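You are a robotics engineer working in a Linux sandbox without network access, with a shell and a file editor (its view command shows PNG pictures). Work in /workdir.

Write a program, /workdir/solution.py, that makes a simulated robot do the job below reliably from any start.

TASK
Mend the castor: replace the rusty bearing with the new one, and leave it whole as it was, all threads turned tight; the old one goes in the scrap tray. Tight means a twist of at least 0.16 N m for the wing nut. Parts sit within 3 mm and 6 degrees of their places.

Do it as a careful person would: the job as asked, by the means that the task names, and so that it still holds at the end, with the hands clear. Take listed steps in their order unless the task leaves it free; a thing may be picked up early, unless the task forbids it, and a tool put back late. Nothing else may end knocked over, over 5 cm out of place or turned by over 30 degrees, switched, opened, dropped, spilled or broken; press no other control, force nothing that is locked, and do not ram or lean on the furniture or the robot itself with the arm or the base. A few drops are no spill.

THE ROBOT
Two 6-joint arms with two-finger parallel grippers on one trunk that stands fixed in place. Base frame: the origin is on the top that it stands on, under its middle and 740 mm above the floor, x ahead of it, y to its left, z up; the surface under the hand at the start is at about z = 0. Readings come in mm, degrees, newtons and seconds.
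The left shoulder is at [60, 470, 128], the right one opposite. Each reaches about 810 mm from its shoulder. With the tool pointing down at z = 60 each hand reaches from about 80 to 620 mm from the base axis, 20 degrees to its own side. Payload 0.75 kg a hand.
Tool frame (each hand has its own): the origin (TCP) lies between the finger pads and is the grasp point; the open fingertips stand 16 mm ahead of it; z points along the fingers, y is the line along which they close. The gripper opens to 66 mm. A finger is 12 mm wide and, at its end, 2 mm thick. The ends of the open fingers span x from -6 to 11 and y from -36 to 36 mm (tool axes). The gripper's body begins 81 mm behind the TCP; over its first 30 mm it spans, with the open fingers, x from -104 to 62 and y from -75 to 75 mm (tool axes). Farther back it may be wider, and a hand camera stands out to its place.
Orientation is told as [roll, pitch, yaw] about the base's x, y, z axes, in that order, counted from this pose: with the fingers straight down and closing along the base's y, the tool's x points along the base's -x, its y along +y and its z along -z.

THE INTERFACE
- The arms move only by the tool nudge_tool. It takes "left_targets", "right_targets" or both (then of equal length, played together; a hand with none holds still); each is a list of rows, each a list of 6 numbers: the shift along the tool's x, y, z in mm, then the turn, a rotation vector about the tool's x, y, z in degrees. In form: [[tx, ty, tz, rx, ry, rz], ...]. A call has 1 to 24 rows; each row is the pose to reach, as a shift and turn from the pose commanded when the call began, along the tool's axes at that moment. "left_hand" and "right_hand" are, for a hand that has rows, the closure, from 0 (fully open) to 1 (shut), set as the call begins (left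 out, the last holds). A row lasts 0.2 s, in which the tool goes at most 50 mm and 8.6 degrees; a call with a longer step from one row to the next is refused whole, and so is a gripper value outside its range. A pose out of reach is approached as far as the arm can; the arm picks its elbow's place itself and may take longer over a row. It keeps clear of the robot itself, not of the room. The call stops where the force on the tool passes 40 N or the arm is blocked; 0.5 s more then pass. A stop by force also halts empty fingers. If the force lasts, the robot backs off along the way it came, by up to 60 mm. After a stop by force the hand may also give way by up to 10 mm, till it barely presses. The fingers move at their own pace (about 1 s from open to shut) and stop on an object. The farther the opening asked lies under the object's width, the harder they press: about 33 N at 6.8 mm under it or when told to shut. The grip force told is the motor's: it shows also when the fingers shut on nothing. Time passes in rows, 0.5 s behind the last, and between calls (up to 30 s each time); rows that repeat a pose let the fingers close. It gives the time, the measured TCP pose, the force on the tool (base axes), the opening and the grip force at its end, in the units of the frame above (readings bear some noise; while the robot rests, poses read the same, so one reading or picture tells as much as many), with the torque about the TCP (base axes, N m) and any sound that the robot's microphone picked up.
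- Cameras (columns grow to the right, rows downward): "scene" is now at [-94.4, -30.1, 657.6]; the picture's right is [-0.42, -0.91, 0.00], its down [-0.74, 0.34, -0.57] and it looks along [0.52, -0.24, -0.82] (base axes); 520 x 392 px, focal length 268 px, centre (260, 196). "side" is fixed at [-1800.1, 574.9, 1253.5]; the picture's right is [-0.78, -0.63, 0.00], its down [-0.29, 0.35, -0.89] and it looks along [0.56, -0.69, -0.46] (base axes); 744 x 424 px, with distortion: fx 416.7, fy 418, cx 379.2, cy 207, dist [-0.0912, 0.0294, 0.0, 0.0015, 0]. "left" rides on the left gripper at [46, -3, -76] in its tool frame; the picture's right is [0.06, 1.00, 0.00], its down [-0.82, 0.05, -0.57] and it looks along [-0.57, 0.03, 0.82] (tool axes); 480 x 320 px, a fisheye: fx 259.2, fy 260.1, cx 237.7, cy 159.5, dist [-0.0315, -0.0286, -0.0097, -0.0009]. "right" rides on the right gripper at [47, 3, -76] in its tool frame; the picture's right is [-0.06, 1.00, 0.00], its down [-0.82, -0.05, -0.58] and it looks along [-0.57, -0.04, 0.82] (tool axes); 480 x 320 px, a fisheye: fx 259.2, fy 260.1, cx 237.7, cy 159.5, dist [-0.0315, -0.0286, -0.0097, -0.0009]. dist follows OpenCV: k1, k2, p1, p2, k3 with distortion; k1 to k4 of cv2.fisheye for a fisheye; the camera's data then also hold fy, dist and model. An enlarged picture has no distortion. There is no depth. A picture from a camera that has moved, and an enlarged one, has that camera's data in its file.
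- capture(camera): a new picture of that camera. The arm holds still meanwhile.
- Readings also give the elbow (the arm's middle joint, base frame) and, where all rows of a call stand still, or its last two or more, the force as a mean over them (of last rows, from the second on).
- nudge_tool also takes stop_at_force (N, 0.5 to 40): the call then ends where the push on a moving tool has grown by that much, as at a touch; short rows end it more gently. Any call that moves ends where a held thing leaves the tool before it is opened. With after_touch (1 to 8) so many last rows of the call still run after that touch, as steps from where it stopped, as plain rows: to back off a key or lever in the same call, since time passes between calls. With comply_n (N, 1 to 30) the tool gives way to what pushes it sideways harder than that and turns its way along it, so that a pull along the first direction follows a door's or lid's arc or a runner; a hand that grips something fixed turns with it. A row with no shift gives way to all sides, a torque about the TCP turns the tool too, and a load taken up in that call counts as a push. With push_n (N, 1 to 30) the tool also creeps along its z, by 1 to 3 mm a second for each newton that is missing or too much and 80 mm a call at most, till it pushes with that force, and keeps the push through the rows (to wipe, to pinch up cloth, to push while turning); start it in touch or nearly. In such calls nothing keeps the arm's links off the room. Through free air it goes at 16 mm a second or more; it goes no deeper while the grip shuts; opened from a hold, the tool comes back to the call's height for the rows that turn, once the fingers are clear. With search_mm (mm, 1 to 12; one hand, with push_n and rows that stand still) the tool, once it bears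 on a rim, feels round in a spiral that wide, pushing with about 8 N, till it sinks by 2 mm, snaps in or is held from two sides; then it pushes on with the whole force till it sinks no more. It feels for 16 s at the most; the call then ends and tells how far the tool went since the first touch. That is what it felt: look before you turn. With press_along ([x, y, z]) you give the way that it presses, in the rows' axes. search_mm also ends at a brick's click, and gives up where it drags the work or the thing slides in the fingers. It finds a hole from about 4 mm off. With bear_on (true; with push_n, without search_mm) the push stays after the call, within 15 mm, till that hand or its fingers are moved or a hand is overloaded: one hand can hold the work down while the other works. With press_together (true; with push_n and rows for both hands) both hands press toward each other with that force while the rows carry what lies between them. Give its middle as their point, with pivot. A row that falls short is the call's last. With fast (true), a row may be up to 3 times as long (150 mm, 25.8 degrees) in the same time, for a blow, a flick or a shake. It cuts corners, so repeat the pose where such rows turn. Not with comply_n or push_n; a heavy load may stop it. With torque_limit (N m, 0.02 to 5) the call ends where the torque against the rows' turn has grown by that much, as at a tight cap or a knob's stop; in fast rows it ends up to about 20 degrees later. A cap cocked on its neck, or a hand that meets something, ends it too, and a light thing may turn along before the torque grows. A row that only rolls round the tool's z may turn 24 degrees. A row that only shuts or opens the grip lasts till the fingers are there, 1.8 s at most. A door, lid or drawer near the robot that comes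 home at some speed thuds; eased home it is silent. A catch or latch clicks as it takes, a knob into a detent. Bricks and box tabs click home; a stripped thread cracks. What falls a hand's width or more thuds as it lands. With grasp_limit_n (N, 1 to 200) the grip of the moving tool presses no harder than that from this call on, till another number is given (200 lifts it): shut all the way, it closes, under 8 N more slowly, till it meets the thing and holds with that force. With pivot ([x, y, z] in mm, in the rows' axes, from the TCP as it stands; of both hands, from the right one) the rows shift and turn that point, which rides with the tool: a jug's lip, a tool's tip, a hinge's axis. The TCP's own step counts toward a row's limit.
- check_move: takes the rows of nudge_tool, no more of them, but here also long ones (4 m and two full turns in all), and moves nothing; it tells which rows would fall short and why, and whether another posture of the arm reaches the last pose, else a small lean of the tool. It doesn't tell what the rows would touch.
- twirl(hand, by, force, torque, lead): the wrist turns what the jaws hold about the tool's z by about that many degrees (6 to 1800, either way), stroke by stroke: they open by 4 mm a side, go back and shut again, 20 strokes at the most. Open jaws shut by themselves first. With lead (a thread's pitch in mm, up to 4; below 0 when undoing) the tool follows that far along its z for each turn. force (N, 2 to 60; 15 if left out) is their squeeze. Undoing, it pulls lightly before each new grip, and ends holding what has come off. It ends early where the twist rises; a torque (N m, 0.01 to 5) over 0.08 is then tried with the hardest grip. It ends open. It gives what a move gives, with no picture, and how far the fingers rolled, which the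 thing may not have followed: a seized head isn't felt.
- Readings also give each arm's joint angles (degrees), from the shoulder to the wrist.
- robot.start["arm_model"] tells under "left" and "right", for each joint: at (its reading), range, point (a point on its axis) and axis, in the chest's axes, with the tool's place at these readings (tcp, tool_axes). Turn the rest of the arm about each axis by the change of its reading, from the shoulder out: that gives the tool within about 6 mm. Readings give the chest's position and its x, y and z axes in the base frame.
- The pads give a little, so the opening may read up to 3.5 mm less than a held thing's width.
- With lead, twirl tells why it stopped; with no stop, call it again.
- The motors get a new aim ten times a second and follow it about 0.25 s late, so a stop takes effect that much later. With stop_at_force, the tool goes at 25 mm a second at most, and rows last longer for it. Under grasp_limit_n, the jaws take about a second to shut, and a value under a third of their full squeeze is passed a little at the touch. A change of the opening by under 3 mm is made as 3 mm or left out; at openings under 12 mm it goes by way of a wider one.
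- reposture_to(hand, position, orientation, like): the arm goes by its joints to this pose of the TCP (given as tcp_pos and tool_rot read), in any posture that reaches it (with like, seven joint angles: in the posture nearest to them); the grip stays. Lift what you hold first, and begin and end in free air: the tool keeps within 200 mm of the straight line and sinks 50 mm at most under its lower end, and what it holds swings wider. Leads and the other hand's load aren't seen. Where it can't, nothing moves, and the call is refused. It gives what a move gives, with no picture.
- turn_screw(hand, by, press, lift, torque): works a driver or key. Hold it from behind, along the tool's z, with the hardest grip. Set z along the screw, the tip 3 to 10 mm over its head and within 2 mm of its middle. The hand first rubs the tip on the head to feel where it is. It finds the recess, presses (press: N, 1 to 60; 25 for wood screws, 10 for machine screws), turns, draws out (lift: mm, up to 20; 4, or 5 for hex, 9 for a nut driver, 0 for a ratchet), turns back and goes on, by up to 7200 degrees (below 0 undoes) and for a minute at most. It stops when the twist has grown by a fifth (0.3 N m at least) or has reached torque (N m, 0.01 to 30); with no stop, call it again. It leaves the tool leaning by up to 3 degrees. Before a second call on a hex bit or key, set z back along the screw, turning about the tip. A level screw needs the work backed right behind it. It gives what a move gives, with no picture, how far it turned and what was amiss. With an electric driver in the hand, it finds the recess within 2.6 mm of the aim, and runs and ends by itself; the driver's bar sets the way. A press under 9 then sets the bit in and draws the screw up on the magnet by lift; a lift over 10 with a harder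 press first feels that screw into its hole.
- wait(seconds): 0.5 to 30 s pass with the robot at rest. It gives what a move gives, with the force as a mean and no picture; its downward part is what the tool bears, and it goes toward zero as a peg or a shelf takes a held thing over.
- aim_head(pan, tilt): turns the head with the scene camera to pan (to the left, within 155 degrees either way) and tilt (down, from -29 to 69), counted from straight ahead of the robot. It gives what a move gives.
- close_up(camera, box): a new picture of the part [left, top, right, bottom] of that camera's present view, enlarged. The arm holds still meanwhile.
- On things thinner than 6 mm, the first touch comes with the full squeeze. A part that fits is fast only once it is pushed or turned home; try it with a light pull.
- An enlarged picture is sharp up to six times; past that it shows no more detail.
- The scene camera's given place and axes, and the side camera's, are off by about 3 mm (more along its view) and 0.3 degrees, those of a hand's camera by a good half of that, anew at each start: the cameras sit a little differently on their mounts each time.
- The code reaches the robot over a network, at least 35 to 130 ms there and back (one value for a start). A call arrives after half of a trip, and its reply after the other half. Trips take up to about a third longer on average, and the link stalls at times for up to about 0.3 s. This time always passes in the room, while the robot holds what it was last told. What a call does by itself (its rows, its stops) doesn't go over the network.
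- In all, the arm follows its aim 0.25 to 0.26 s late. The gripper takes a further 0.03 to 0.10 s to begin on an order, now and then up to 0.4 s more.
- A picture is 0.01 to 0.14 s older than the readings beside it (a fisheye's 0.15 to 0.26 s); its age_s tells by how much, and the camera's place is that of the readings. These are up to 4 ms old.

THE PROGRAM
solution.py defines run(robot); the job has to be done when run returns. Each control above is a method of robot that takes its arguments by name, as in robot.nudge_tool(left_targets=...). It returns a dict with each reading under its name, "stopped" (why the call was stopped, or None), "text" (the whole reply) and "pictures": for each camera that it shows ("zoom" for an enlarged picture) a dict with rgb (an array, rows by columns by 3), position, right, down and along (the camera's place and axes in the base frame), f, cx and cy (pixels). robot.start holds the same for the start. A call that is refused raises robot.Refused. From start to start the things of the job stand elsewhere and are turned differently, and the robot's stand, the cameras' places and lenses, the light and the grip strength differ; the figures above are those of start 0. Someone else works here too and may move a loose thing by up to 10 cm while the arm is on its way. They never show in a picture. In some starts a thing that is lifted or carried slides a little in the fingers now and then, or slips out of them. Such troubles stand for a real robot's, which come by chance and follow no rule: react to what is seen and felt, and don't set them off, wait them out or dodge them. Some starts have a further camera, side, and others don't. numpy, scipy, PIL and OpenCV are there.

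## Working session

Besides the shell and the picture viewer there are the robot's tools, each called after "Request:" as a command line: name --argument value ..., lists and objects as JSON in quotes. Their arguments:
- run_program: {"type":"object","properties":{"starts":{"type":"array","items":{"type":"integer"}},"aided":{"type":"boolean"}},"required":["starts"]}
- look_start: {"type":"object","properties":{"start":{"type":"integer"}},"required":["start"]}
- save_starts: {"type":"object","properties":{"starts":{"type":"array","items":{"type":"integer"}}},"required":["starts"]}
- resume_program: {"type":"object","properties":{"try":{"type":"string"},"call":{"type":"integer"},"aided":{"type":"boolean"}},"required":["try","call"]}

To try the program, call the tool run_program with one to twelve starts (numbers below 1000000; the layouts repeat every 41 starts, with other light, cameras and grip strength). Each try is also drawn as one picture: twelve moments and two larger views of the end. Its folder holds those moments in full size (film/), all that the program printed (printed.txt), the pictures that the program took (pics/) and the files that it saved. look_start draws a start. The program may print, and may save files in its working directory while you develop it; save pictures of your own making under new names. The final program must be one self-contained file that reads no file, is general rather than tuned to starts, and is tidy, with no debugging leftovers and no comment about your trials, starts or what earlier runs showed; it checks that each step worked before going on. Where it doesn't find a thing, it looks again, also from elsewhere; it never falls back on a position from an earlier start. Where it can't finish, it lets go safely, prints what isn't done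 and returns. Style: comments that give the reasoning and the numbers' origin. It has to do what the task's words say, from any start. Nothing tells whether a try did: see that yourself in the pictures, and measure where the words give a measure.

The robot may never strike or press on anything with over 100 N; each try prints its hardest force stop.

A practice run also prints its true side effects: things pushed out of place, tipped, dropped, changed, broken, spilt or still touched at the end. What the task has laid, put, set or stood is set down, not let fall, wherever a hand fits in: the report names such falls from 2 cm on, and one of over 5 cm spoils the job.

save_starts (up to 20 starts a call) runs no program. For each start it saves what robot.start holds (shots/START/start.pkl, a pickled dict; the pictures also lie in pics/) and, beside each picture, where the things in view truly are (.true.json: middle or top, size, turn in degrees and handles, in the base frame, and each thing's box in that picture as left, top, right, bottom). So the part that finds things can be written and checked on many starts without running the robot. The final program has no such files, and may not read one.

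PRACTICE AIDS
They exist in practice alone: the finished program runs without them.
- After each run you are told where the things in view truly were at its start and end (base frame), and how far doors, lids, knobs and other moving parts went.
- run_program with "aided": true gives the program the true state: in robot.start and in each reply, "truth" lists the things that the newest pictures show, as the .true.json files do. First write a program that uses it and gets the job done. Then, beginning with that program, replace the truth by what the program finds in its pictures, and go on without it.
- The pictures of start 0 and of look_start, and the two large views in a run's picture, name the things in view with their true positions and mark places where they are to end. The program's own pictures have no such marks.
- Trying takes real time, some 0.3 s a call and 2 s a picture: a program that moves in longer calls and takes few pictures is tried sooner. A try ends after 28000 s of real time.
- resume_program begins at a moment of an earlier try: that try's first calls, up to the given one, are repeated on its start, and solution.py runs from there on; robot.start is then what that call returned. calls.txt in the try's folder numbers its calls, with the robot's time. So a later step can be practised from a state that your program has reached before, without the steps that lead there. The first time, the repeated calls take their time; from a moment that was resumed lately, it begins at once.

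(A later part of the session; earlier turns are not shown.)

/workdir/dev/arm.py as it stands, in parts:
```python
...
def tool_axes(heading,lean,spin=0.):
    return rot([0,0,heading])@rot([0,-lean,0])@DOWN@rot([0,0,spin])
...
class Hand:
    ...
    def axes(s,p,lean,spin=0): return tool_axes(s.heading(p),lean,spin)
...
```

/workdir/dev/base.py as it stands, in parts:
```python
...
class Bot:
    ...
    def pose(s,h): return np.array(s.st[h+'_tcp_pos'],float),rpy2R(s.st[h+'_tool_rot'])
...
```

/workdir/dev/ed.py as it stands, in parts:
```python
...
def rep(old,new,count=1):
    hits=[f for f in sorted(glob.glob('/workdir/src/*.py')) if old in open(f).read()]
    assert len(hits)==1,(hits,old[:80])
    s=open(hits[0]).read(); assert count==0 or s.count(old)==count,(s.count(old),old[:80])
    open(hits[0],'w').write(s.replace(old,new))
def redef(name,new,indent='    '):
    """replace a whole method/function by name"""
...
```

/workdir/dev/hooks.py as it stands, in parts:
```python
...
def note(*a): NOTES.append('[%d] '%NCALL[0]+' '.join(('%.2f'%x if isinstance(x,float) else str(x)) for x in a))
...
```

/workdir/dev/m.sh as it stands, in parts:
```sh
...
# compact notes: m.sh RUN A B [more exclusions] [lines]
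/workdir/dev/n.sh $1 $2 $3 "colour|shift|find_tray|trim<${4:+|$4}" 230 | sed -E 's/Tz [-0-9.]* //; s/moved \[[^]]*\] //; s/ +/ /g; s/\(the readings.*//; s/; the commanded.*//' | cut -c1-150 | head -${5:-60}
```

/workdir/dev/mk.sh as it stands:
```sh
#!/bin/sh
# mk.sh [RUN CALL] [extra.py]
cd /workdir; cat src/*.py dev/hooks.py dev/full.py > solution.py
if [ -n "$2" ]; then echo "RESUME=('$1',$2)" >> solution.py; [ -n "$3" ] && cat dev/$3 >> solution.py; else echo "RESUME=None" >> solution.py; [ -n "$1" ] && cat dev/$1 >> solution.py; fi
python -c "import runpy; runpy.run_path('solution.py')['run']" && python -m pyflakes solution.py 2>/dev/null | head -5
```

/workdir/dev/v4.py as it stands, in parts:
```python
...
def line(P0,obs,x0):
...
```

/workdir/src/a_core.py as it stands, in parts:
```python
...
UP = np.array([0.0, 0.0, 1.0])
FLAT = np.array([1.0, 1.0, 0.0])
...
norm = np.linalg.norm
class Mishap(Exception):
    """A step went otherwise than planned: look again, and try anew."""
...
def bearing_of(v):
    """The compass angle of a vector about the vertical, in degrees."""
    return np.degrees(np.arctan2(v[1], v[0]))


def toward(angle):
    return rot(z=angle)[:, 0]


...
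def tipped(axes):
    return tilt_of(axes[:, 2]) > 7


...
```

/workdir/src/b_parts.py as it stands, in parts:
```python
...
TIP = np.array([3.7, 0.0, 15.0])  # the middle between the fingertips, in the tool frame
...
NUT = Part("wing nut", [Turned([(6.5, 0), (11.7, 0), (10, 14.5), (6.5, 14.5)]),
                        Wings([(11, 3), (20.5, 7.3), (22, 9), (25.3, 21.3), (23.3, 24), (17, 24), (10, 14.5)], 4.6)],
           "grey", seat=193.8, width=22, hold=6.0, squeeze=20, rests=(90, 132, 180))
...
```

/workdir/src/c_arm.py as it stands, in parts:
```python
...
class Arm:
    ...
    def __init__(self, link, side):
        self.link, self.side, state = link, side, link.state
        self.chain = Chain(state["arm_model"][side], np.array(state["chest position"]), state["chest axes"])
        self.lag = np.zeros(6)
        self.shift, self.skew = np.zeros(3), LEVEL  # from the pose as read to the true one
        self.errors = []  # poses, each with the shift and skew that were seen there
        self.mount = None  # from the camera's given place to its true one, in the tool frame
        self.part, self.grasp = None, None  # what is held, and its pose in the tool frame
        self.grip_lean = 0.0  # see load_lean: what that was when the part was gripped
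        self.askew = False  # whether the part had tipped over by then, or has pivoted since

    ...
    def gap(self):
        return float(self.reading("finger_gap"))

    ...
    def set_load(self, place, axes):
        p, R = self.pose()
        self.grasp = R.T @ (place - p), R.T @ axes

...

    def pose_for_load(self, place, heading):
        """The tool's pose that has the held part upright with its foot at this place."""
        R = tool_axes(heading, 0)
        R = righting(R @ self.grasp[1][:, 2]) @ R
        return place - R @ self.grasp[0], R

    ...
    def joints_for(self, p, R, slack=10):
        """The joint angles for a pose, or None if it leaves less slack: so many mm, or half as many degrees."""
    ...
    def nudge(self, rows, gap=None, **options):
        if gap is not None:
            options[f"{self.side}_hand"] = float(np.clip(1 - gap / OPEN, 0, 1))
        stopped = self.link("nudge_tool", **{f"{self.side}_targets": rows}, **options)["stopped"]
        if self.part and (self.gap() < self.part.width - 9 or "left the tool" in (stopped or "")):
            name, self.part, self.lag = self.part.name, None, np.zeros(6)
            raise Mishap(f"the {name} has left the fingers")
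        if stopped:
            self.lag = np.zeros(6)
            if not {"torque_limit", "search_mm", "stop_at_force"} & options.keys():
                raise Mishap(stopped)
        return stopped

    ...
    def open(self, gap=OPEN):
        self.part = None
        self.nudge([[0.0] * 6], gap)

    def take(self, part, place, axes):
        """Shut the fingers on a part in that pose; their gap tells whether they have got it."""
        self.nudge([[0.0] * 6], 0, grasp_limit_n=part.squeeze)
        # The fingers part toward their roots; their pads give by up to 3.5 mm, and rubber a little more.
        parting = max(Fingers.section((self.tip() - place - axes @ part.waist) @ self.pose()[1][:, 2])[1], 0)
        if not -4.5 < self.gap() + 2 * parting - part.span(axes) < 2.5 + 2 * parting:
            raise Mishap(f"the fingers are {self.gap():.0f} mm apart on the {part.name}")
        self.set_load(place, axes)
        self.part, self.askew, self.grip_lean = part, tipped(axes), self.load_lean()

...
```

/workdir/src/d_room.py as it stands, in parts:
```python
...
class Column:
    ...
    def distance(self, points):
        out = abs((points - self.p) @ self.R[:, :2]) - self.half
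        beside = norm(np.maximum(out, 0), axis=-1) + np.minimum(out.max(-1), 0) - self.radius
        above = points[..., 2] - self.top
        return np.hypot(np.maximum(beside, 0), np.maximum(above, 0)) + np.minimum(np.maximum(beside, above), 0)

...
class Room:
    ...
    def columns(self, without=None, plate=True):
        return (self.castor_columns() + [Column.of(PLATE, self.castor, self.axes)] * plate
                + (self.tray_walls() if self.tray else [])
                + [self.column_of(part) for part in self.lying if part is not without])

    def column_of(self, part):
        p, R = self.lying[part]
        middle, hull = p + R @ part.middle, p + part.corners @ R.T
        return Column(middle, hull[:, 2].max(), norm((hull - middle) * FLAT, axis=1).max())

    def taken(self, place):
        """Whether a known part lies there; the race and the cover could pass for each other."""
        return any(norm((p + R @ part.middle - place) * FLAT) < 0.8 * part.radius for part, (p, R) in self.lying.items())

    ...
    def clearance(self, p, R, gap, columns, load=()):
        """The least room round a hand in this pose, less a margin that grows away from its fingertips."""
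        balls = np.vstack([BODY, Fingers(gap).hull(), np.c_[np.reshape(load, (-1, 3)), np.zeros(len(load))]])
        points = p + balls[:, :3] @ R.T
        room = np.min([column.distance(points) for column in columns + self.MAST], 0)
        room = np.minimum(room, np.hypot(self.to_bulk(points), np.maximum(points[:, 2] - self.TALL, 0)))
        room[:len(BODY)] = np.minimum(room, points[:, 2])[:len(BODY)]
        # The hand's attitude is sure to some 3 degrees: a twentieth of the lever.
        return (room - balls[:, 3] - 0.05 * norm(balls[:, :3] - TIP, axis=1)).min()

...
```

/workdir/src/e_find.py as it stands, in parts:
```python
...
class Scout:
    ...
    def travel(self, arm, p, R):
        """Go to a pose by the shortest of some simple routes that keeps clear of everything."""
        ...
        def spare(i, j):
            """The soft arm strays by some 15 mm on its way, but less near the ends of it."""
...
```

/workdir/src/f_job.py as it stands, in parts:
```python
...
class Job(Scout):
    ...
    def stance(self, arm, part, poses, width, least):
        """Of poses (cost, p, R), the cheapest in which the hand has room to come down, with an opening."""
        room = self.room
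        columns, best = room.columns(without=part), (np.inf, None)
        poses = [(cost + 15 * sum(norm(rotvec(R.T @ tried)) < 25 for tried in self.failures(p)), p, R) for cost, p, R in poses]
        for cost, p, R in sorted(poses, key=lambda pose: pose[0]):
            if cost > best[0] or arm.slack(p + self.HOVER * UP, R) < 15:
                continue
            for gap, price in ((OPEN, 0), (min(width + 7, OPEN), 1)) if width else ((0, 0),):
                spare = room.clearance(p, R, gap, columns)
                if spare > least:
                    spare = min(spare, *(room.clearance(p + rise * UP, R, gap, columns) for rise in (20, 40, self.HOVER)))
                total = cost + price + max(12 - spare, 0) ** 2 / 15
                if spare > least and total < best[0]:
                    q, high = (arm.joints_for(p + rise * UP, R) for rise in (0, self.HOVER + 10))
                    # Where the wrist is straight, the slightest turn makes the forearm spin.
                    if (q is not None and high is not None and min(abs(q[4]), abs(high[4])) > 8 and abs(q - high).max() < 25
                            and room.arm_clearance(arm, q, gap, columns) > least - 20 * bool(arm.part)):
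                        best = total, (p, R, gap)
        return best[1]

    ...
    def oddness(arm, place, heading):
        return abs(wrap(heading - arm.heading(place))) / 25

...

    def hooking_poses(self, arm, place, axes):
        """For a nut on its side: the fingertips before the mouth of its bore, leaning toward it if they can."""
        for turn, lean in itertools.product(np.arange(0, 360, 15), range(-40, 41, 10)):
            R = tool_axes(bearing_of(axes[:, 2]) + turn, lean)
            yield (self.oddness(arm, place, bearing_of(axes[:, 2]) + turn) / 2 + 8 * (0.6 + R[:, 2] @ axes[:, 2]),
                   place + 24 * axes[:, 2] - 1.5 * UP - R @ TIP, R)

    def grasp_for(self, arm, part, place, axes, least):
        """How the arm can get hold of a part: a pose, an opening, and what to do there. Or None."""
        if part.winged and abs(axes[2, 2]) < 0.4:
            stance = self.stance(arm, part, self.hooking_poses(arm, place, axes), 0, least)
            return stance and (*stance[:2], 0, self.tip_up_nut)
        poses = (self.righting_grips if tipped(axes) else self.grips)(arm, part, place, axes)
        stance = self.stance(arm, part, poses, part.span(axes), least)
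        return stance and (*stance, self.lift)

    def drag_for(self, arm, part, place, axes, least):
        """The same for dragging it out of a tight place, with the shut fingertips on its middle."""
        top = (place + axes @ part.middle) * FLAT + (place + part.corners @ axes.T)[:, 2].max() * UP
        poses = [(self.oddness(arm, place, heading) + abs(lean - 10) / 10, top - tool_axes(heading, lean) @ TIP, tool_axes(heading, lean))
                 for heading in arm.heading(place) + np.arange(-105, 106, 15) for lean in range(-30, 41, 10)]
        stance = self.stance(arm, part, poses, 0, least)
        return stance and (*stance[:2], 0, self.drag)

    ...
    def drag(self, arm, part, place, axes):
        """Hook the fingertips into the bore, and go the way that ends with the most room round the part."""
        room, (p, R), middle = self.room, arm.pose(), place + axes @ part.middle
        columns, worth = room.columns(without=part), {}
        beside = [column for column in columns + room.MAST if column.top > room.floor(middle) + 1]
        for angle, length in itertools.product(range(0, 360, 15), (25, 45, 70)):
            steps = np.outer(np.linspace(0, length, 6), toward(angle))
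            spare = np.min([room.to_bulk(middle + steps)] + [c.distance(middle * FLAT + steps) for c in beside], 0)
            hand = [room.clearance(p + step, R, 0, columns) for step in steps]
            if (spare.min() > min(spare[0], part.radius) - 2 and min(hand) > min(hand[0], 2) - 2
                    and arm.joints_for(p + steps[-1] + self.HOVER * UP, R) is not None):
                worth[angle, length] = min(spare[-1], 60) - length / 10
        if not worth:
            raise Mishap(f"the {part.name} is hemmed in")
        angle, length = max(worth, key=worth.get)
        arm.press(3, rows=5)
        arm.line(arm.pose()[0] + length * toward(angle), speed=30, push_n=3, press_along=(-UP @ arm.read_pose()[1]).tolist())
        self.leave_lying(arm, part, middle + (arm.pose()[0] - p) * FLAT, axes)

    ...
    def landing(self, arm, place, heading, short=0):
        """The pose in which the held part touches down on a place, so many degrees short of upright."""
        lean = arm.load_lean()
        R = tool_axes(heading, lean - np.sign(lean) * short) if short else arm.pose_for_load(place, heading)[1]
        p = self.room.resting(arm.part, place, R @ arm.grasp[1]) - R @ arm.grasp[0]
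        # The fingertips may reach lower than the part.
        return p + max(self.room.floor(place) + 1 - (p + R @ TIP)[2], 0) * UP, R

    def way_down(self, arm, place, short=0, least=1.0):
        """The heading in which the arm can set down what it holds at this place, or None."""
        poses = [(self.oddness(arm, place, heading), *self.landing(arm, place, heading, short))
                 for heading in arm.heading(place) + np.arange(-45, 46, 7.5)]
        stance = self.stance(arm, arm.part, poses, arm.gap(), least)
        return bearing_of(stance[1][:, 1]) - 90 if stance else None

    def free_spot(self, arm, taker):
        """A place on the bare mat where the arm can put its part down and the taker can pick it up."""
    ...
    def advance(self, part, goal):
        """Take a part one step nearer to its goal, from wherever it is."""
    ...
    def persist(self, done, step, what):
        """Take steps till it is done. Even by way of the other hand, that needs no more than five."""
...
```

View /tmp/a.png

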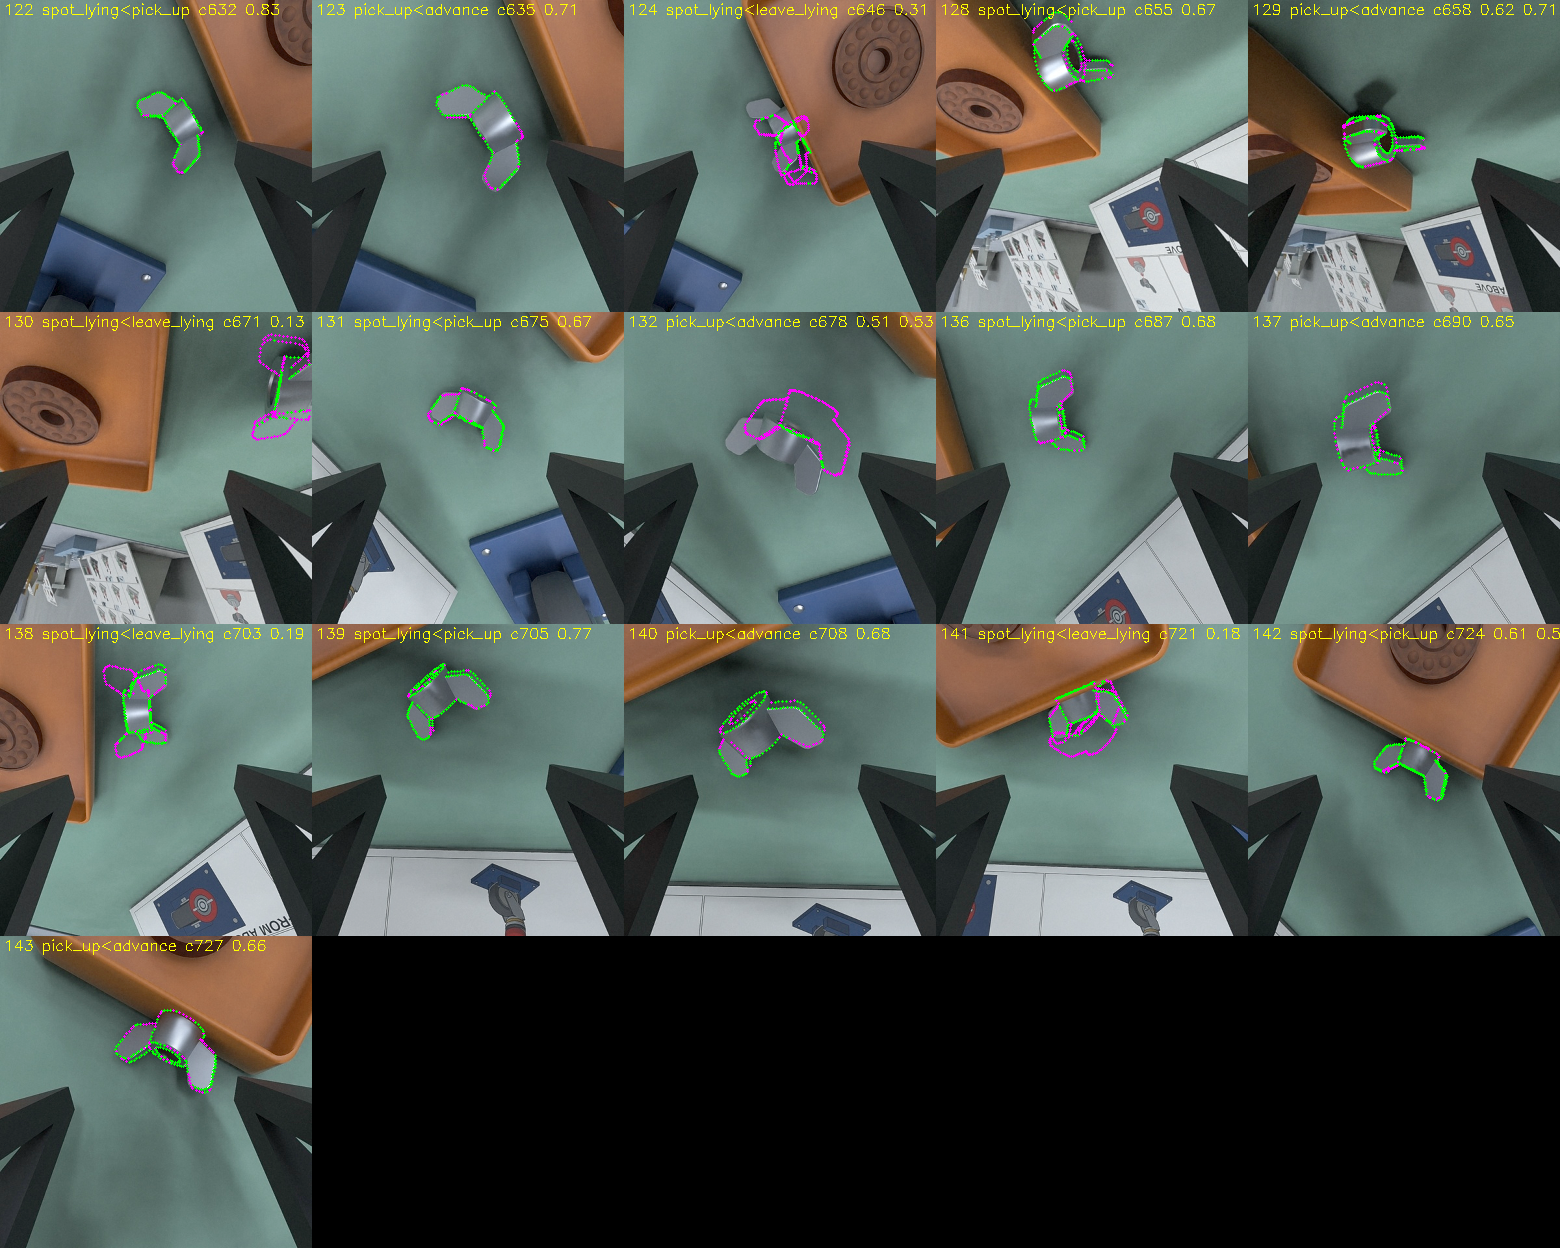

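```bash
cd /workdir; for d in $(ls runs | awk -F_ '$1>=40'); do n=$(grep -c "tip_up_nut" runs/$d/notes.txt 2>/dev/null); m=$(grep -cE "wing nut q.* tilt (7|8|9|1[0-9])[0-9]\." runs/$d/notes.txt 2>/dev/null); [ "${m:-0}" -gt 0 ] && echo $d hook=$n tipped_fits=$m; done; cat dev/x_drop.py; ls dev
```

```text
053_start10 hook=0 tipped_fits=31
058_start31 hook=0 tipped_fits=1
059_start31 hook=0 tipped_fits=77
062_start87 hook=0 tipped_fits=77
067_start87 hook=13 tipped_fits=37
068_start126 hook=0 tipped_fits=85
072_start126 hook=3 tipped_fits=41
073_start219 hook=3 tipped_fits=10
073_start223 hook=0 tipped_fits=1
073_start225 hook=24 tipped_fits=89
073_start228 hook=0 tipped_fits=1
073_start229 hook=0 tipped_fits=1
PLAN={}; LEFT={NUT:3,WASHER:1,BUMPER:1,SLEEVE:1,COVER:1,RACE:1,OLD:1,NEW:1}; RNG=[None]; TAKES={}
_take=Arm.take
def _t(s,part,place,axes):
    _take(s,part,place,axes); PLAN.pop(part,None)
    if LEFT[part] and not s.askew and (place[2]<50 or part is not NUT and RNG[0].random()<.5 or part is OLD): PLAN[part]=int(RNG[0].integers(3,26))
Arm.take=_t
_play=Arm.play
def _pl(s,path,rest=0,**o):
    if s.part in PLAN and sys._getframe(2).f_code.co_name in('travel','pick_up'):
        n=PLAN[s.part]
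        if n<len(path):
            if n: _play(s,path[:n])
            part,s.part=s.part,None; del PLAN[part]; LEFT[part]-=1
            note('DROP',part.name,s.tip()); s.drive(path[n:n+5],gap=min(s.gap()+12,66))
            raise Mishap('dropped '+str(s.tip().round(0)))
        PLAN[s.part]-=len(path)
    _play(s,path,rest,**o)
Arm.play=_pl
def main(J):
    RNG[0]=np.random.default_rng(int(abs(J.link.state['left_tcp_pos'][0]*1000+J.link.state['right_tcp_pos'][1]*10)))
    J.carry_out()
arm.py
base.py
col.py
dv.py
e1.py
e10.py
e11.py
e12.py
e13.py
e14.py
e15.py
e2.py
e3.py
e4.py
e5.py
e6.py
e7.py
e8.py
e9.py
ed.py
ex.py
full.py
hooks.py
kin.py
m.sh
mk.sh
mod.py
n.sh
off.py
refine.py
show.py
src_bak1
src_bak2
src_bak3
src_bak4
src_bak5
src_exp
tip.py
tip2.py
v1.py
v2.py
v3.py
v4.py
v5.py
v6.py
variant.txt
vis.py
x1.py
x2.py
x3.py
x_drag.py
x_drop.py
x_flip.py
x_hunt.py
x_mast.py
x_one.py
x_piv.py
x_seek.py
x_twist.py
```

```bash
cd /workdir; for d in 053_start10 059_start31 062_start87 067_start87 068_start126 072_start126 073_start219; do echo "== $d"; grep -E "STEP wing|MISHAP.*nut|take<(lift|pick).*gap (4|5)[0-9]|tip_up_nut [0-9]" runs/$d/notes.txt | grep -vE "gap (49|5[2-9])\.[0-9]+ j7 -?[0-9]+ xx" | grep -E "nut|gap 4[0-8]" | sed -E 's/ cpu.*//; s/Tz [-0-9.]* //; s/ +/ /g' | cut -c1-110 | head -22; done
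```

```text
== 053_start10
[665] == STEP wing nut lying -> on the castor t 1031
== 059_start31
[633] == STEP wing nut lost -> on the castor t 1087
[639] == STEP wing nut lying -> on the castor t 1095
[654] == STEP wing nut lying -> on the castor t 1124
[656] !! MISHAP the wing nut has moved spot_lying<pick_up<advance<persist
[690] == STEP wing nut lying -> on the castor t 1193
[704] == STEP wing nut held -> on the castor t 1222
[718] == STEP wing nut lying -> on the castor t 1247
[728] l take<pick_up 1 tip [257.3 220.1 3.1] F [-2. -0. 1.] gap 47.20 j7 54 
[729] !! MISHAP the wing nut has left the fingers line<pick_up<advance<persist
[731] == STEP wing nut lost -> on the castor t 1270
== 062_start87
[12] == STEP wing nut stem -> aside t 15
[128] == STEP wing nut held -> aside t 205
[529] == STEP wing nut lying -> on the castor t 903
[543] == STEP wing nut held -> on the castor t 926
[545] !! MISHAP the wing nut has left the fingers swing<travel<go_over_stem<put_on
[546] == STEP wing nut lost -> on the castor t 934
[573] == STEP wing nut lying -> on the castor t 991
[573] !! MISHAP no hand can get at the wing nut pick_up<advance<persist<work
[573] == STEP wing nut lost -> on the castor t 991
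[582] == STEP wing nut lying -> on the castor t 1005
[596] == STEP wing nut lying -> on the castor t 1034
[598] !! MISHAP the wing nut has moved spot_lying<pick_up<advance<persist
[598] == STEP wing nut lying -> on the castor t 1035
[609] !! MISHAP the fingers are 14 mm apart on the wing nut take<pick_up<advance<persist
[611] == STEP wing nut lying -> on the castor t 1064
[613] !! MISHAP the wing nut has moved spot_lying<pick_up<advance<persist
[613] == STEP wing nut lying -> on the castor t 1066
[613] !! MISHAP no hand can get at the wing nut pick_up<advance<persist<work
[613] == STEP wing nut lost -> on the castor t 1066
[638] == STEP wing nut lying -> on the castor t 1129
[638] !! MISHAP no hand can get at the wing nut pick_up<advance<persist<work
[638] == STEP wing nut lost -> on the castor t 1129
== 067_start87
[582] == STEP wing nut lying -> on the castor t 1005
[597] r line<tip_up_nut 3 tip [174.5 -46. 10. ] F [ 2. 18. -2.] gap 0.00 j7 -18 
[598] r line<tip_up_nut 6 tip [184.5 -54.7 22.7] F [ 3. 18. -4.] gap 0.00 j7 -20 
[599] r line<tip_up_nut 5 tip [193.7 -62.2 29.9] F [ 2. 17. -3.] gap 0.00 j7 -21 
[600] r line<tip_up_nut 8 tip [194.7 -64. 74.1] F [-1. -0. -5.] gap 0.00 j7 -22 
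[601] r open<tip_up_nut 1 tip [196.2 -64.2 76.3] F [-0. -2. -5.] gap 66.10 j7 -23 
[602] !! MISHAP the wing nut has moved spot_lying<tip_up_nut<pick_up<advance
[602] == STEP wing nut lying -> on the castor t 1037
[613] r line<tip_up_nut 3 tip [184.5 -44.7 9. ] F [ 1. 18. -2.] gap 0.60 j7 -32 
[614] r line<tip_up_nut 6 tip [197.9 -54.7 18.1] F [ 1. 17. -4.] gap 0.60 j7 -33 
[615] r line<tip_up_nut 5 tip [206.2 -64.7 26.2] F [ 2. 16. -3.] gap 0.60 j7 -34 
[616] r line<tip_up_nut 8 tip [207.3 -67.4 70.3] F [-1. -1. -5.] gap 0.60 j7 -36 
[617] r open<tip_up_nut 1 tip [207.5 -66.8 72. ] F [ 1. 4. -3.] gap 66.10 j7 -36 
[618] == STEP wing nut lying -> on the castor t 1069
== 068_start126
[12] == STEP wing nut stem -> aside t 14
[130] == STEP wing nut held -> aside t 200
[949] == STEP wing nut lying -> on the castor t 1547
[961] !! MISHAP the fingers are 15 mm apart on the wing nut take<pick_up<advance<persist
[963] == STEP wing nut lying -> on the castor t 1569
[973] == STEP wing nut held -> on the castor t 1582
[979] == STEP wing nut lost -> on the castor t 1591
[980] !! MISHAP the wing nut isn't on the stem gauge<find_again<advance<persist
[981] == STEP wing nut lost -> on the castor t 1598
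[985] == STEP wing nut lying -> on the castor t 1599
[987] !! MISHAP the wing nut isn't where it lay spot_lying<pick_up<advance<persist
[987] == STEP wing nut lost -> on the castor t 1607
[992] == STEP wing nut lying -> on the castor t 1620
[994] !! MISHAP the wing nut isn't where it lay spot_lying<pick_up<advance<persist
[994] == STEP wing nut lost -> on the castor t 1629
[999] == STEP wing nut lying -> on the castor t 1642
[1001] !! MISHAP the wing nut isn't where it lay spot_lying<pick_up<advance<persist
[1001] == STEP wing nut lost -> on the castor t 1650
[1006] == STEP wing nut lying -> on the castor t 1663
[1008] !! MISHAP the wing nut isn't where it lay spot_lying<pick_up<advance<persist
[1008] == STEP wing nut lost -> on the castor t 1671
[1013] == STEP wing nut lying -> on the castor t 1683
== 072_start126
[985] == STEP wing nut lying -> on the castor t 1600
[997] == STEP wing nut held -> on the castor t 1617
[1011] == STEP wing nut lying -> on the castor t 1644
[1024] == STEP wing nut held -> on the castor t 1668
[1041] == STEP wing nut lying -> on the castor t 1704
[1053] == STEP wing nut held -> on the castor t 1725
[1068] == STEP wing nut lying -> on the castor t 1754
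[1080] == STEP wing nut held -> on the castor t 1781
[1099] == STEP wing nut lying -> on the castor t 1820
[1112] l line<tip_up_nut 3 tip [352.4 219.9 6.9] F [ 14. -10. -4.] gap 0.00 j7 13 
[1113] l line<tip_up_nut 4 tip [341.5 221.5 15.1] F [12. -8. -4.] gap 0.00 j7 13 
[1114] l line<tip_up_nut 5 tip [329.6 223.2 24.4] F [11. -8. -4.] gap 0.00 j7 14 
[1117] == STEP wing nut lying -> on the castor t 1850
[1131] == STEP wing nut held -> on the castor t 1872
[1160] == STEP wing nut stem -> on the castor t 1910
== 073_start219
[12] == STEP wing nut stem -> aside t 16
[115] == STEP wing nut held -> aside t 186
[585] == STEP wing nut lying -> on the castor t 991
[588] !! MISHAP the wing nut isn't where it lay spot_lying<pick_up<advance<persist
[588] == STEP wing nut lost -> on the castor t 998
[593] == STEP wing nut lying -> on the castor t 1011
[605] == STEP wing nut held -> on the castor t 1034
[623] !! MISHAP the wing nut isn't on the stem gauge<let_go<put_on<advance
[625] == STEP wing nut lost -> on the castor t 1064
[626] !! MISHAP the wing nut isn't on the stem gauge<find_again<advance<persist
[627] == STEP wing nut lost -> on the castor t 1071
[631] == STEP wing nut lying -> on the castor t 1073
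[643] l line<tip_up_nut 4 tip [185.5 273.2 9.1] F [ 3. -7. -4.] gap 0.00 j7 -6 
[644] l line<tip_up_nut 4 tip [185.1 284.1 16. ] F [ 3. -8. -4.] gap 0.00 j7 -6 
[645] l line<tip_up_nut 5 tip [183.4 295.3 24.9] F [ 3. -7. -4.] gap 0.00 j7 -7 
[648] == STEP wing nut lying -> on the castor t 1104
[657] == STEP wing nut held -> on the castor t 1124
[671] == STEP wing nut stem -> on the castor t 1146
[759] !! MISHAP the wing nut isn't on the stem gauge<leave_nut<stroke<tighten
[761] == STEP wing nut lost -> on the castor t 1321
[762] == STEP wing nut stem -> on the castor t 1321
```

```bash
cd /workdir; sed -n 1,125p src/a_core.py; cat dev/ed.py
```

```text
"""Mends the castor: takes it apart down to the rusty bearing, scraps that, and builds it up anew.

The head's camera tells where things lie. The arms' readings are millimetres and degrees off, so
each grip and each threading is guided by the hand's own camera: the parts' outlines are fitted
to the picture's edges, and the readings are corrected by the result. Units: mm, degrees, N.
"""
import contextlib
import itertools

import cv2
import numpy as np
from scipy import ndimage
from scipy.spatial.transform import Rotation

UP = np.array([0.0, 0.0, 1.0])
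FLAT = np.array([1.0, 1.0, 0.0])
LEVEL = np.eye(3)
DOWN = np.diag([-1.0, 1.0, -1.0])  # the tool's axes at roll = pitch = yaw = 0
norm = np.linalg.norm


class Mishap(Exception):
    """A step went otherwise than planned: look again, and try anew."""


class Impasse(Exception):
    """The job can't be finished."""


def unit(v):
    return np.asarray(v, float) / np.maximum(norm(v, axis=-1, keepdims=True), 1e-12)


def rot(x=0.0, y=0.0, z=0.0):
    """The matrix of a rotation vector in degrees."""
    return Rotation.from_rotvec([x, y, z], degrees=True).as_matrix()


def rotvec(R):
    return Rotation.from_matrix(R).as_rotvec(degrees=True)


def bearing_of(v):
    """The compass angle of a vector about the vertical, in degrees."""
    return np.degrees(np.arctan2(v[1], v[0]))


def toward(angle):
    return rot(z=angle)[:, 0]


def circle(radius, count=12):
    return radius * np.array([toward(360 * i / count) for i in range(count)])


def wrap(angle, period=360.0):
    return (angle + period / 2) % period - period / 2


def tilt_of(axis):
    return np.degrees(np.arccos(np.clip(axis[2], -1, 1)))


def tipped(axes):
    return tilt_of(axes[:, 2]) > 7


def righting(axis):
    """The shortest rotation that makes a unit vector vertical."""
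    return rot(*unit(np.cross(axis, UP)) * tilt_of(axis))


def levelled(axes, up=UP):
    """These axes, turned so that `up`, a direction told in them, is vertical."""
    return righting(axes @ up) @ axes


def tool_axes(heading, lean, spin=0.0):
    """Fingers down, their tips leaning toward `heading`; with no spin they close square to it."""
    return rot(z=heading) @ rot(y=-lean) @ DOWN @ rot(z=spin)


# ---------------------------------------------------------------------------------------------
# Pictures, and shapes fitted to their edges
# ---------------------------------------------------------------------------------------------

class View:
    """A picture with its camera, pinhole or fisheye."""

    def __init__(self, picture, camera, mat_hue):
        self.rgb, self.camera, self.mat_hue = np.asarray(picture["rgb"]), camera, mat_hue
        self.size = np.array(self.rgb.shape[1::-1])
        self.p = np.array(picture["position"], float)
        u, _, vt = np.linalg.svd(np.array([picture[k] for k in ("right", "down", "along")]).T)
        self.R = u @ vt
        self.f = np.array([picture["f"], picture.get("fy", picture["f"])], float)
        self.c = np.array([picture["cx"], picture["cy"]]) - 0.5  # array indices are pixel centres
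        self.dist = picture["dist"] if picture.get("model") == "fisheye" else None
        self.blockers = []  # shapes in the way, with their poses in the camera's frame
        self.gradients = {}

    def stretch(self, angle):
        return 1 + sum(k * angle ** (2 * i + 2) for i, k in enumerate(self.dist))

    def project(self, points):
        q = (np.asarray(points, float) - self.p) @ self.R
        if self.dist is None:
            return q[..., :2] / np.maximum(q[..., 2:], 1e-3) * self.f + self.c
        # The fisheye's polynomial holds to 1.2 rad, which lies beyond the picture's corners.
        angle = np.minimum(np.arctan2(norm(q[..., :2], axis=-1, keepdims=True), q[..., 2:]), 1.2)
        return unit(q[..., :2]) * angle * self.stretch(angle) * self.f + self.c

    def ray(self, pixels):
        m = (np.asarray(pixels, float) - self.c) / self.f
        radius = norm(m, axis=-1, keepdims=True)
        angle = np.arctan(radius)
        if self.dist is not None:
            for _ in range(12):
                angle = np.minimum(radius / self.stretch(angle), 1.2)
        return np.concatenate([unit(m) * np.sin(angle), np.cos(angle)], -1) @ self.R.T

    def on_plane(self, pixels, z):
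        ray = self.ray(pixels)
        return self.p + ray * (z - self.p[2]) / np.minimum(ray[..., 2:], -1e-3)

import glob
def rep(old,new,count=1):
    hits=[f for f in sorted(glob.glob('/workdir/src/*.py')) if old in open(f).read()]
    assert len(hits)==1,(hits,old[:80])
    s=open(hits[0]).read(); assert count==0 or s.count(old)==count,(s.count(old),old[:80])
    open(hits[0],'w').write(s.replace(old,new))
def redef(name,new,indent='    '):
    """replace a whole method/function by name"""
    import re
    pat=re.compile(r'^(?:%s@\w+\n)?%sdef %s\(.*?(?=^%s(?:def |@|# -----|class )|^\S|\Z)'%(indent,indent,name,indent),re.S|re.M)
    hits=[(f,m) for f in sorted(glob.glob('/workdir/src/*.py')) for m in pat.finditer(open(f).read())]
    assert len(hits)==1,(name,[h[0] for h in hits])
    f,m=hits[0]; s=open(f).read(); tail=m.group(0)[len(m.group(0).rstrip('\n')):]
    open(f,'w').write(s[:m.start()]+(new.strip('\n')+tail if new else '')+s[m.end():])
```

```bash
cd /workdir/dev; cp -r ../src src_bak6; cat > /tmp/e.py <<'EOF'
from ed import *
redef('span','''
    def span(self, axes, closing):
        """The gap of fingers that close along that line. A part that has tipped over is gripped by its ends, or
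        where it is widest."""
        if abs(closing @ axes[:, 2]) > 0.7:
            return self.solids[0].outline[:, 1].max()
        return 2 * self.radius if tipped(axes) else self.width
''')
rep('''        self.part, self.grasp = None, None  # what is held, and its pose in the tool frame
''','''        self.part, self.grasp = None, None  # what is held, and its pose in the tool frame
        self.least_gap = 0.0  # any narrower, and the fingers have lost it
''')
rep("self.gap() < self.part.width - 9 or","self.gap() < self.least_gap or")
rep('''        if not -4.5 < self.gap() + 2 * parting - part.span(axes) < 2.5 + 2 * parting:
            raise Mishap(f"the fingers are {self.gap():.0f} mm apart on the {part.name}")
        self.set_load(place, axes)
''','''        span = part.span(axes, self.pose()[1][:, 1])
        if not -4.5 < self.gap() + 2 * parting - span < 2.5 + 2 * parting:
            raise Mishap(f"the fingers are {self.gap():.0f} mm apart on the {part.name}")
        self.set_load(place, axes)
        self.least_gap = min(span, part.width) - 9
''')
rep('''    def pose_for_load(self, place, heading):''','''    def load_side(self):
        """For a part that is held by its ends: 1 if its top points along the tool's y, else -1. For others 0."""
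        return round(self.grasp[1][1, 2] / 1.4)

    def pose_for_load(self, place, heading):''')
rep('''        # The hand's attitude is sure to some 3 degrees: a twentieth of the lever.
        return (room - balls[:, 3] - 0.05 * norm(balls[:, :3] - TIP, axis=1)).min()''',
'''        # The hand's attitude is sure to some 3 degrees: a twentieth of the lever. To be inside a wall,
        # however thin, counts for more than to eat into that margin.
        return (np.minimum(room, 3 * room) - balls[:, 3] - 0.05 * norm(balls[:, :3] - TIP, axis=1)).min()''')
rep('''                    spare = min(spare, *(room.clearance(p + rise * UP, R, gap, columns) for rise in (20, 40, self.HOVER)))
''','''                    spare = min(spare, *(room.clearance(p + rise * UP, R, gap, columns) for rise in (20, 40, self.HOVER)),
                                *(room.clearance(p, R, closing, columns) for closing in np.arange(width, gap, 6)))
''')
rep('"""Of poses (cost, p, R), the cheapest in which the hand has room to come down, with an opening."""',
    '"""Of poses (cost, p, R), the cheapest in which the hand has room to come down and close, with an opening."""')
redef('hooking_poses','''
    def hooking_poses(self, arm, place, axes):
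        """For a nut on its side with room to tip up: the fingertips before its bore, and leaning toward it."""
        if self.room.spare(place * FLAT - 20 * axes[:, 2] * FLAT, NUT) < 35:
            return
        for turn, lean in itertools.product((-15, 0, 15, 165, 180, 195), (-44, -37, -30, 30, 37, 44)):
            R = tool_axes(bearing_of(axes[:, 2]) + turn, lean)
            if R[:, 2] @ axes[:, 2] < 0:
                yield 12 * (0.7 + R[:, 2] @ axes[:, 2]), place + 24 * axes[:, 2] - 1.5 * UP - R @ TIP, R

    def end_grips(self, arm, place, axes):
        """For a nut on its side that has to be laid elsewhere first: one finger under its foot, one between its wings."""
        hub = place + NUT.span(axes, axes[:, 2]) / 2 * axes[:, 2]
        for heading, lean in itertools.product(bearing_of(axes[:, 2]) + np.array([90, -90]), range(-40, 41, 10)):
            R = tool_axes(heading, lean)
            yield self.oddness(arm, place, heading) / 2 + 10 * abs(R[:, 2] @ axes[:, 0]), hub + 4 * R[:, 2] - R @ TIP, R
''')
rep('''            stance = self.stance(arm, part, self.hooking_poses(arm, place, axes), 0, least)
            return stance and (*stance[:2], 0, self.tip_up_nut)
        poses = (self.righting_grips if tipped(axes) else self.grips)(arm, part, place, axes)
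        stance = self.stance(arm, part, poses, part.span(axes), least)
        return stance and (*stance, self.lift)
''','''            if stance := self.stance(arm, part, self.hooking_poses(arm, place, axes), 0, max(least, 1)):
                return *stance, self.tip_up_nut
            poses = list(self.end_grips(arm, place, axes))
        else:
            poses = list((self.righting_grips if tipped(axes) else self.grips)(arm, part, place, axes))
        stance = self.stance(arm, part, poses, part.span(axes, poses[0][2][:, 1]), least)
        return stance and (*stance, self.lift)
''')
rep("        return stance and (*stance[:2], 0, self.drag)","        return stance and (*stance, self.drag)")
rep('''        R = tool_axes(heading, lean - np.sign(lean) * short) if short else arm.pose_for_load(place, heading)[1]
''','''        R = tool_axes(heading, lean - np.sign(lean) * short) if short else arm.pose_for_load(place, heading)[1]
        if arm.load_side():  # its top is laid toward the shoulder, from where the fingers can hook it
            R = tool_axes(heading + 90 * arm.load_side(), 0)
''')
redef('way_down','''
    def way_down(self, arm, place, short=0, least=1.0):
        """The heading in which the arm can set down what it holds at this place, or None."""
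        poses = [(self.oddness(arm, place, heading), *self.landing(arm, place, heading, short))
                 for heading in arm.heading(place) + np.arange(-45, 46, 7.5)]
        stance = self.stance(arm, arm.part, poses, arm.gap(), least)
        return bearing_of(stance[1][:, 1]) - 90 - 90 * arm.load_side() if stance else None
''')
rep('''    def taken(self, place):''','''    def spare(self, places, part):
        """How far these places are from anything that would stop the part sliding there from where it lies."""
        floor, places = self.floor(self.lying[part][0]), np.atleast_2d(places) * FLAT
        return np.min([self.to_bulk(places)] + [column.distance(places) for column in self.columns(without=part) + self.MAST
                                                if column.top > floor + 1], 0)

    def taken(self, place):''')
rep("if self.room.spare(place * FLAT - 20 * axes[:, 2] * FLAT, NUT) < 35:","if self.room.spare(place - 20 * axes[:, 2], NUT) < 35:")
rep('''        beside = [column for column in columns + room.MAST if column.top > room.floor(middle) + 1]
''','')
rep('''            spare = np.min([room.to_bulk(middle + steps)] + [c.distance(middle * FLAT + steps) for c in beside], 0)
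            hand = [room.clearance(p + step, R, 0, columns) for step in steps]
''','''            spare, hand = room.spare(middle + steps, part), [room.clearance(p + step, R, 0, columns) for step in steps]
''')
rep("floor, places = self.floor(self.lying[part][0]), np.atleast_2d(places) * FLAT","floor, places = self.floor(self.column_of(part).p), np.atleast_2d(places) * FLAT")
EOF
PYTHONPATH=$PYTHONPATH:. python /tmp/e.py; cat > x_nut.py <<'EOF'
def main(J):
    rng=np.random.default_rng(SEED); room=J.room
    ready=lambda: J.fitter.part is NUT and not J.fitter.askew
    for i in range(COUNT):
        n0=NCALL[0]
        try:
            J.searches=0
            J.persist(ready,lambda:J.advance(NUT,J.CASTOR),'nut')
        except Impasse as e:
            print(i,'IMPASSE',e); return
        print(i,'ready after',NCALL[0]-n0,'calls, at',NCALL[0])
        a=J.fitter
        for _ in range(20):
            place=room.castor+rng.uniform(90,170)*toward(bearing_of(a.chain.shoulder-room.castor)+rng.uniform(-60,60))+rng.uniform(90,200)*UP
            R=tool_axes(a.heading(place)+rng.uniform(-60,60),rng.uniform(0,35))
            if a.joints_for(place,R) is not None and room.clearance(place,R,30,room.columns())>15: break
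        try:
            J.travel(a,place,R); a.open(); note('DROP',place)
        except Mishap: pass
        J.failed=[]
EOF
(echo "SEED=1;COUNT=8"; cat x_nut.py) > x_tmp.py; cd ..; dev/mk.sh 073_start225 588 x_tmp.py
```

```text
(no output)
```

Request:
resume_program --try "073_start225" --call 588 --aided true

```text
start 225: the program ran to its end; ended at 2402 s after 550 calls; force stops 0; side effects: none; picture: runs/078_start225/film.png
truly, at the start (base frame, mm): new bearing middle [183.0, -54.0, 5.0], turned 91.0 degrees; top race middle [400.0, 70.0, 141.0], turned -90.0 degrees; dust cover middle [400.0, 70.0, 151.0], turned -90.0 degrees; steel sleeve middle [400.0, 70.0, 172.0], turned -90.0 degrees; red bumper middle [400.0, 70.0, 168.0], turned -90.0 degrees; thick washer middle [400.0, 70.0, 190.0], turned -90.0 degrees; wing nut middle [400.0, 70.0, 206.0], turned -90.0 degrees; rusty bearing middle [400.0, 70.0, 133.0], turned -90.0 degrees; castor scrap top [380.0, -230.0, 4.0], turned -90.0 degrees; rupee tile middle [285.0, 515.0, 29.0], turned -90.0 degrees; letter o tile middle [370.0, 515.0, 29.0], turned -90.0 degrees; letter y tile middle [285.0, 585.0, 29.0], turned -90.0 degrees; figure nine tile middle [370.0, 585.0, 29.0], turned -90.0 degrees; tile stand middle [370.0, 585.0, 8.0], turned -90.0 degrees; letter p tile middle [285.0, 655.0, 29.0], turned -90.0 degrees; figure one tile middle [455.0, 585.0, 29.0], turned -90.0 degrees
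truly, at the end (base frame, mm): new bearing middle [400.0, 69.0, 133.0], turned 116.0 degrees; top race middle [399.0, 70.0, 141.0], turned -92.0 degrees; dust cover middle [399.0, 70.0, 151.0], turned -92.0 degrees; steel sleeve middle [400.0, 70.0, 172.0], turned -70.0 degrees; red bumper middle [399.0, 70.0, 168.0], turned -91.0 degrees; thick washer middle [400.0, 70.0, 190.0], turned -82.0 degrees; wing nut middle [311.0, -29.0, 11.0], turned -132.0 degrees; rusty bearing middle [387.0, -234.0, 9.0], turned 104.0 degrees; castor scrap top [386.0, -233.0, 4.0], turned -90.0 degrees; scrap tray middle [386.0, -233.0, 14.0], turned -90.0 degrees; leaflet middle [615.0, -183.0, 133.0], turned -83.0 degrees; green pump head middle [327.0, -660.0, 14.0], turned -90.0 degrees; valve ball middle [460.0, -650.0, 44.0], turned -90.0 degrees
0 ready after 58 calls, at 646
nut: the wing nut has moved
1 ready after 40 calls, at 689
2 ready after 17 calls, at 708
nut: the wing nut isn't where it lay
nut: the wing nut isn't on the stem
nut: the wing nut isn't on the stem
nut: the wing nut isn't on the stem
nut: the wing nut has moved
nut: the wing nut isn't where it lay
nut: the wing nut has moved
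nut: the wing nut isn't where it lay
nut: the wing nut has moved
nut: the wing nut has moved
nut: the wing nut has moved
nut: the wing nut has moved
nut: the wing nut has moved
nut: the wing nut has moved
3 IMPASSE nut: the wing nut has moved
left [('wing nut', 'on the castor')] calls 1138 pics 249 real 1707 cpu 720
```

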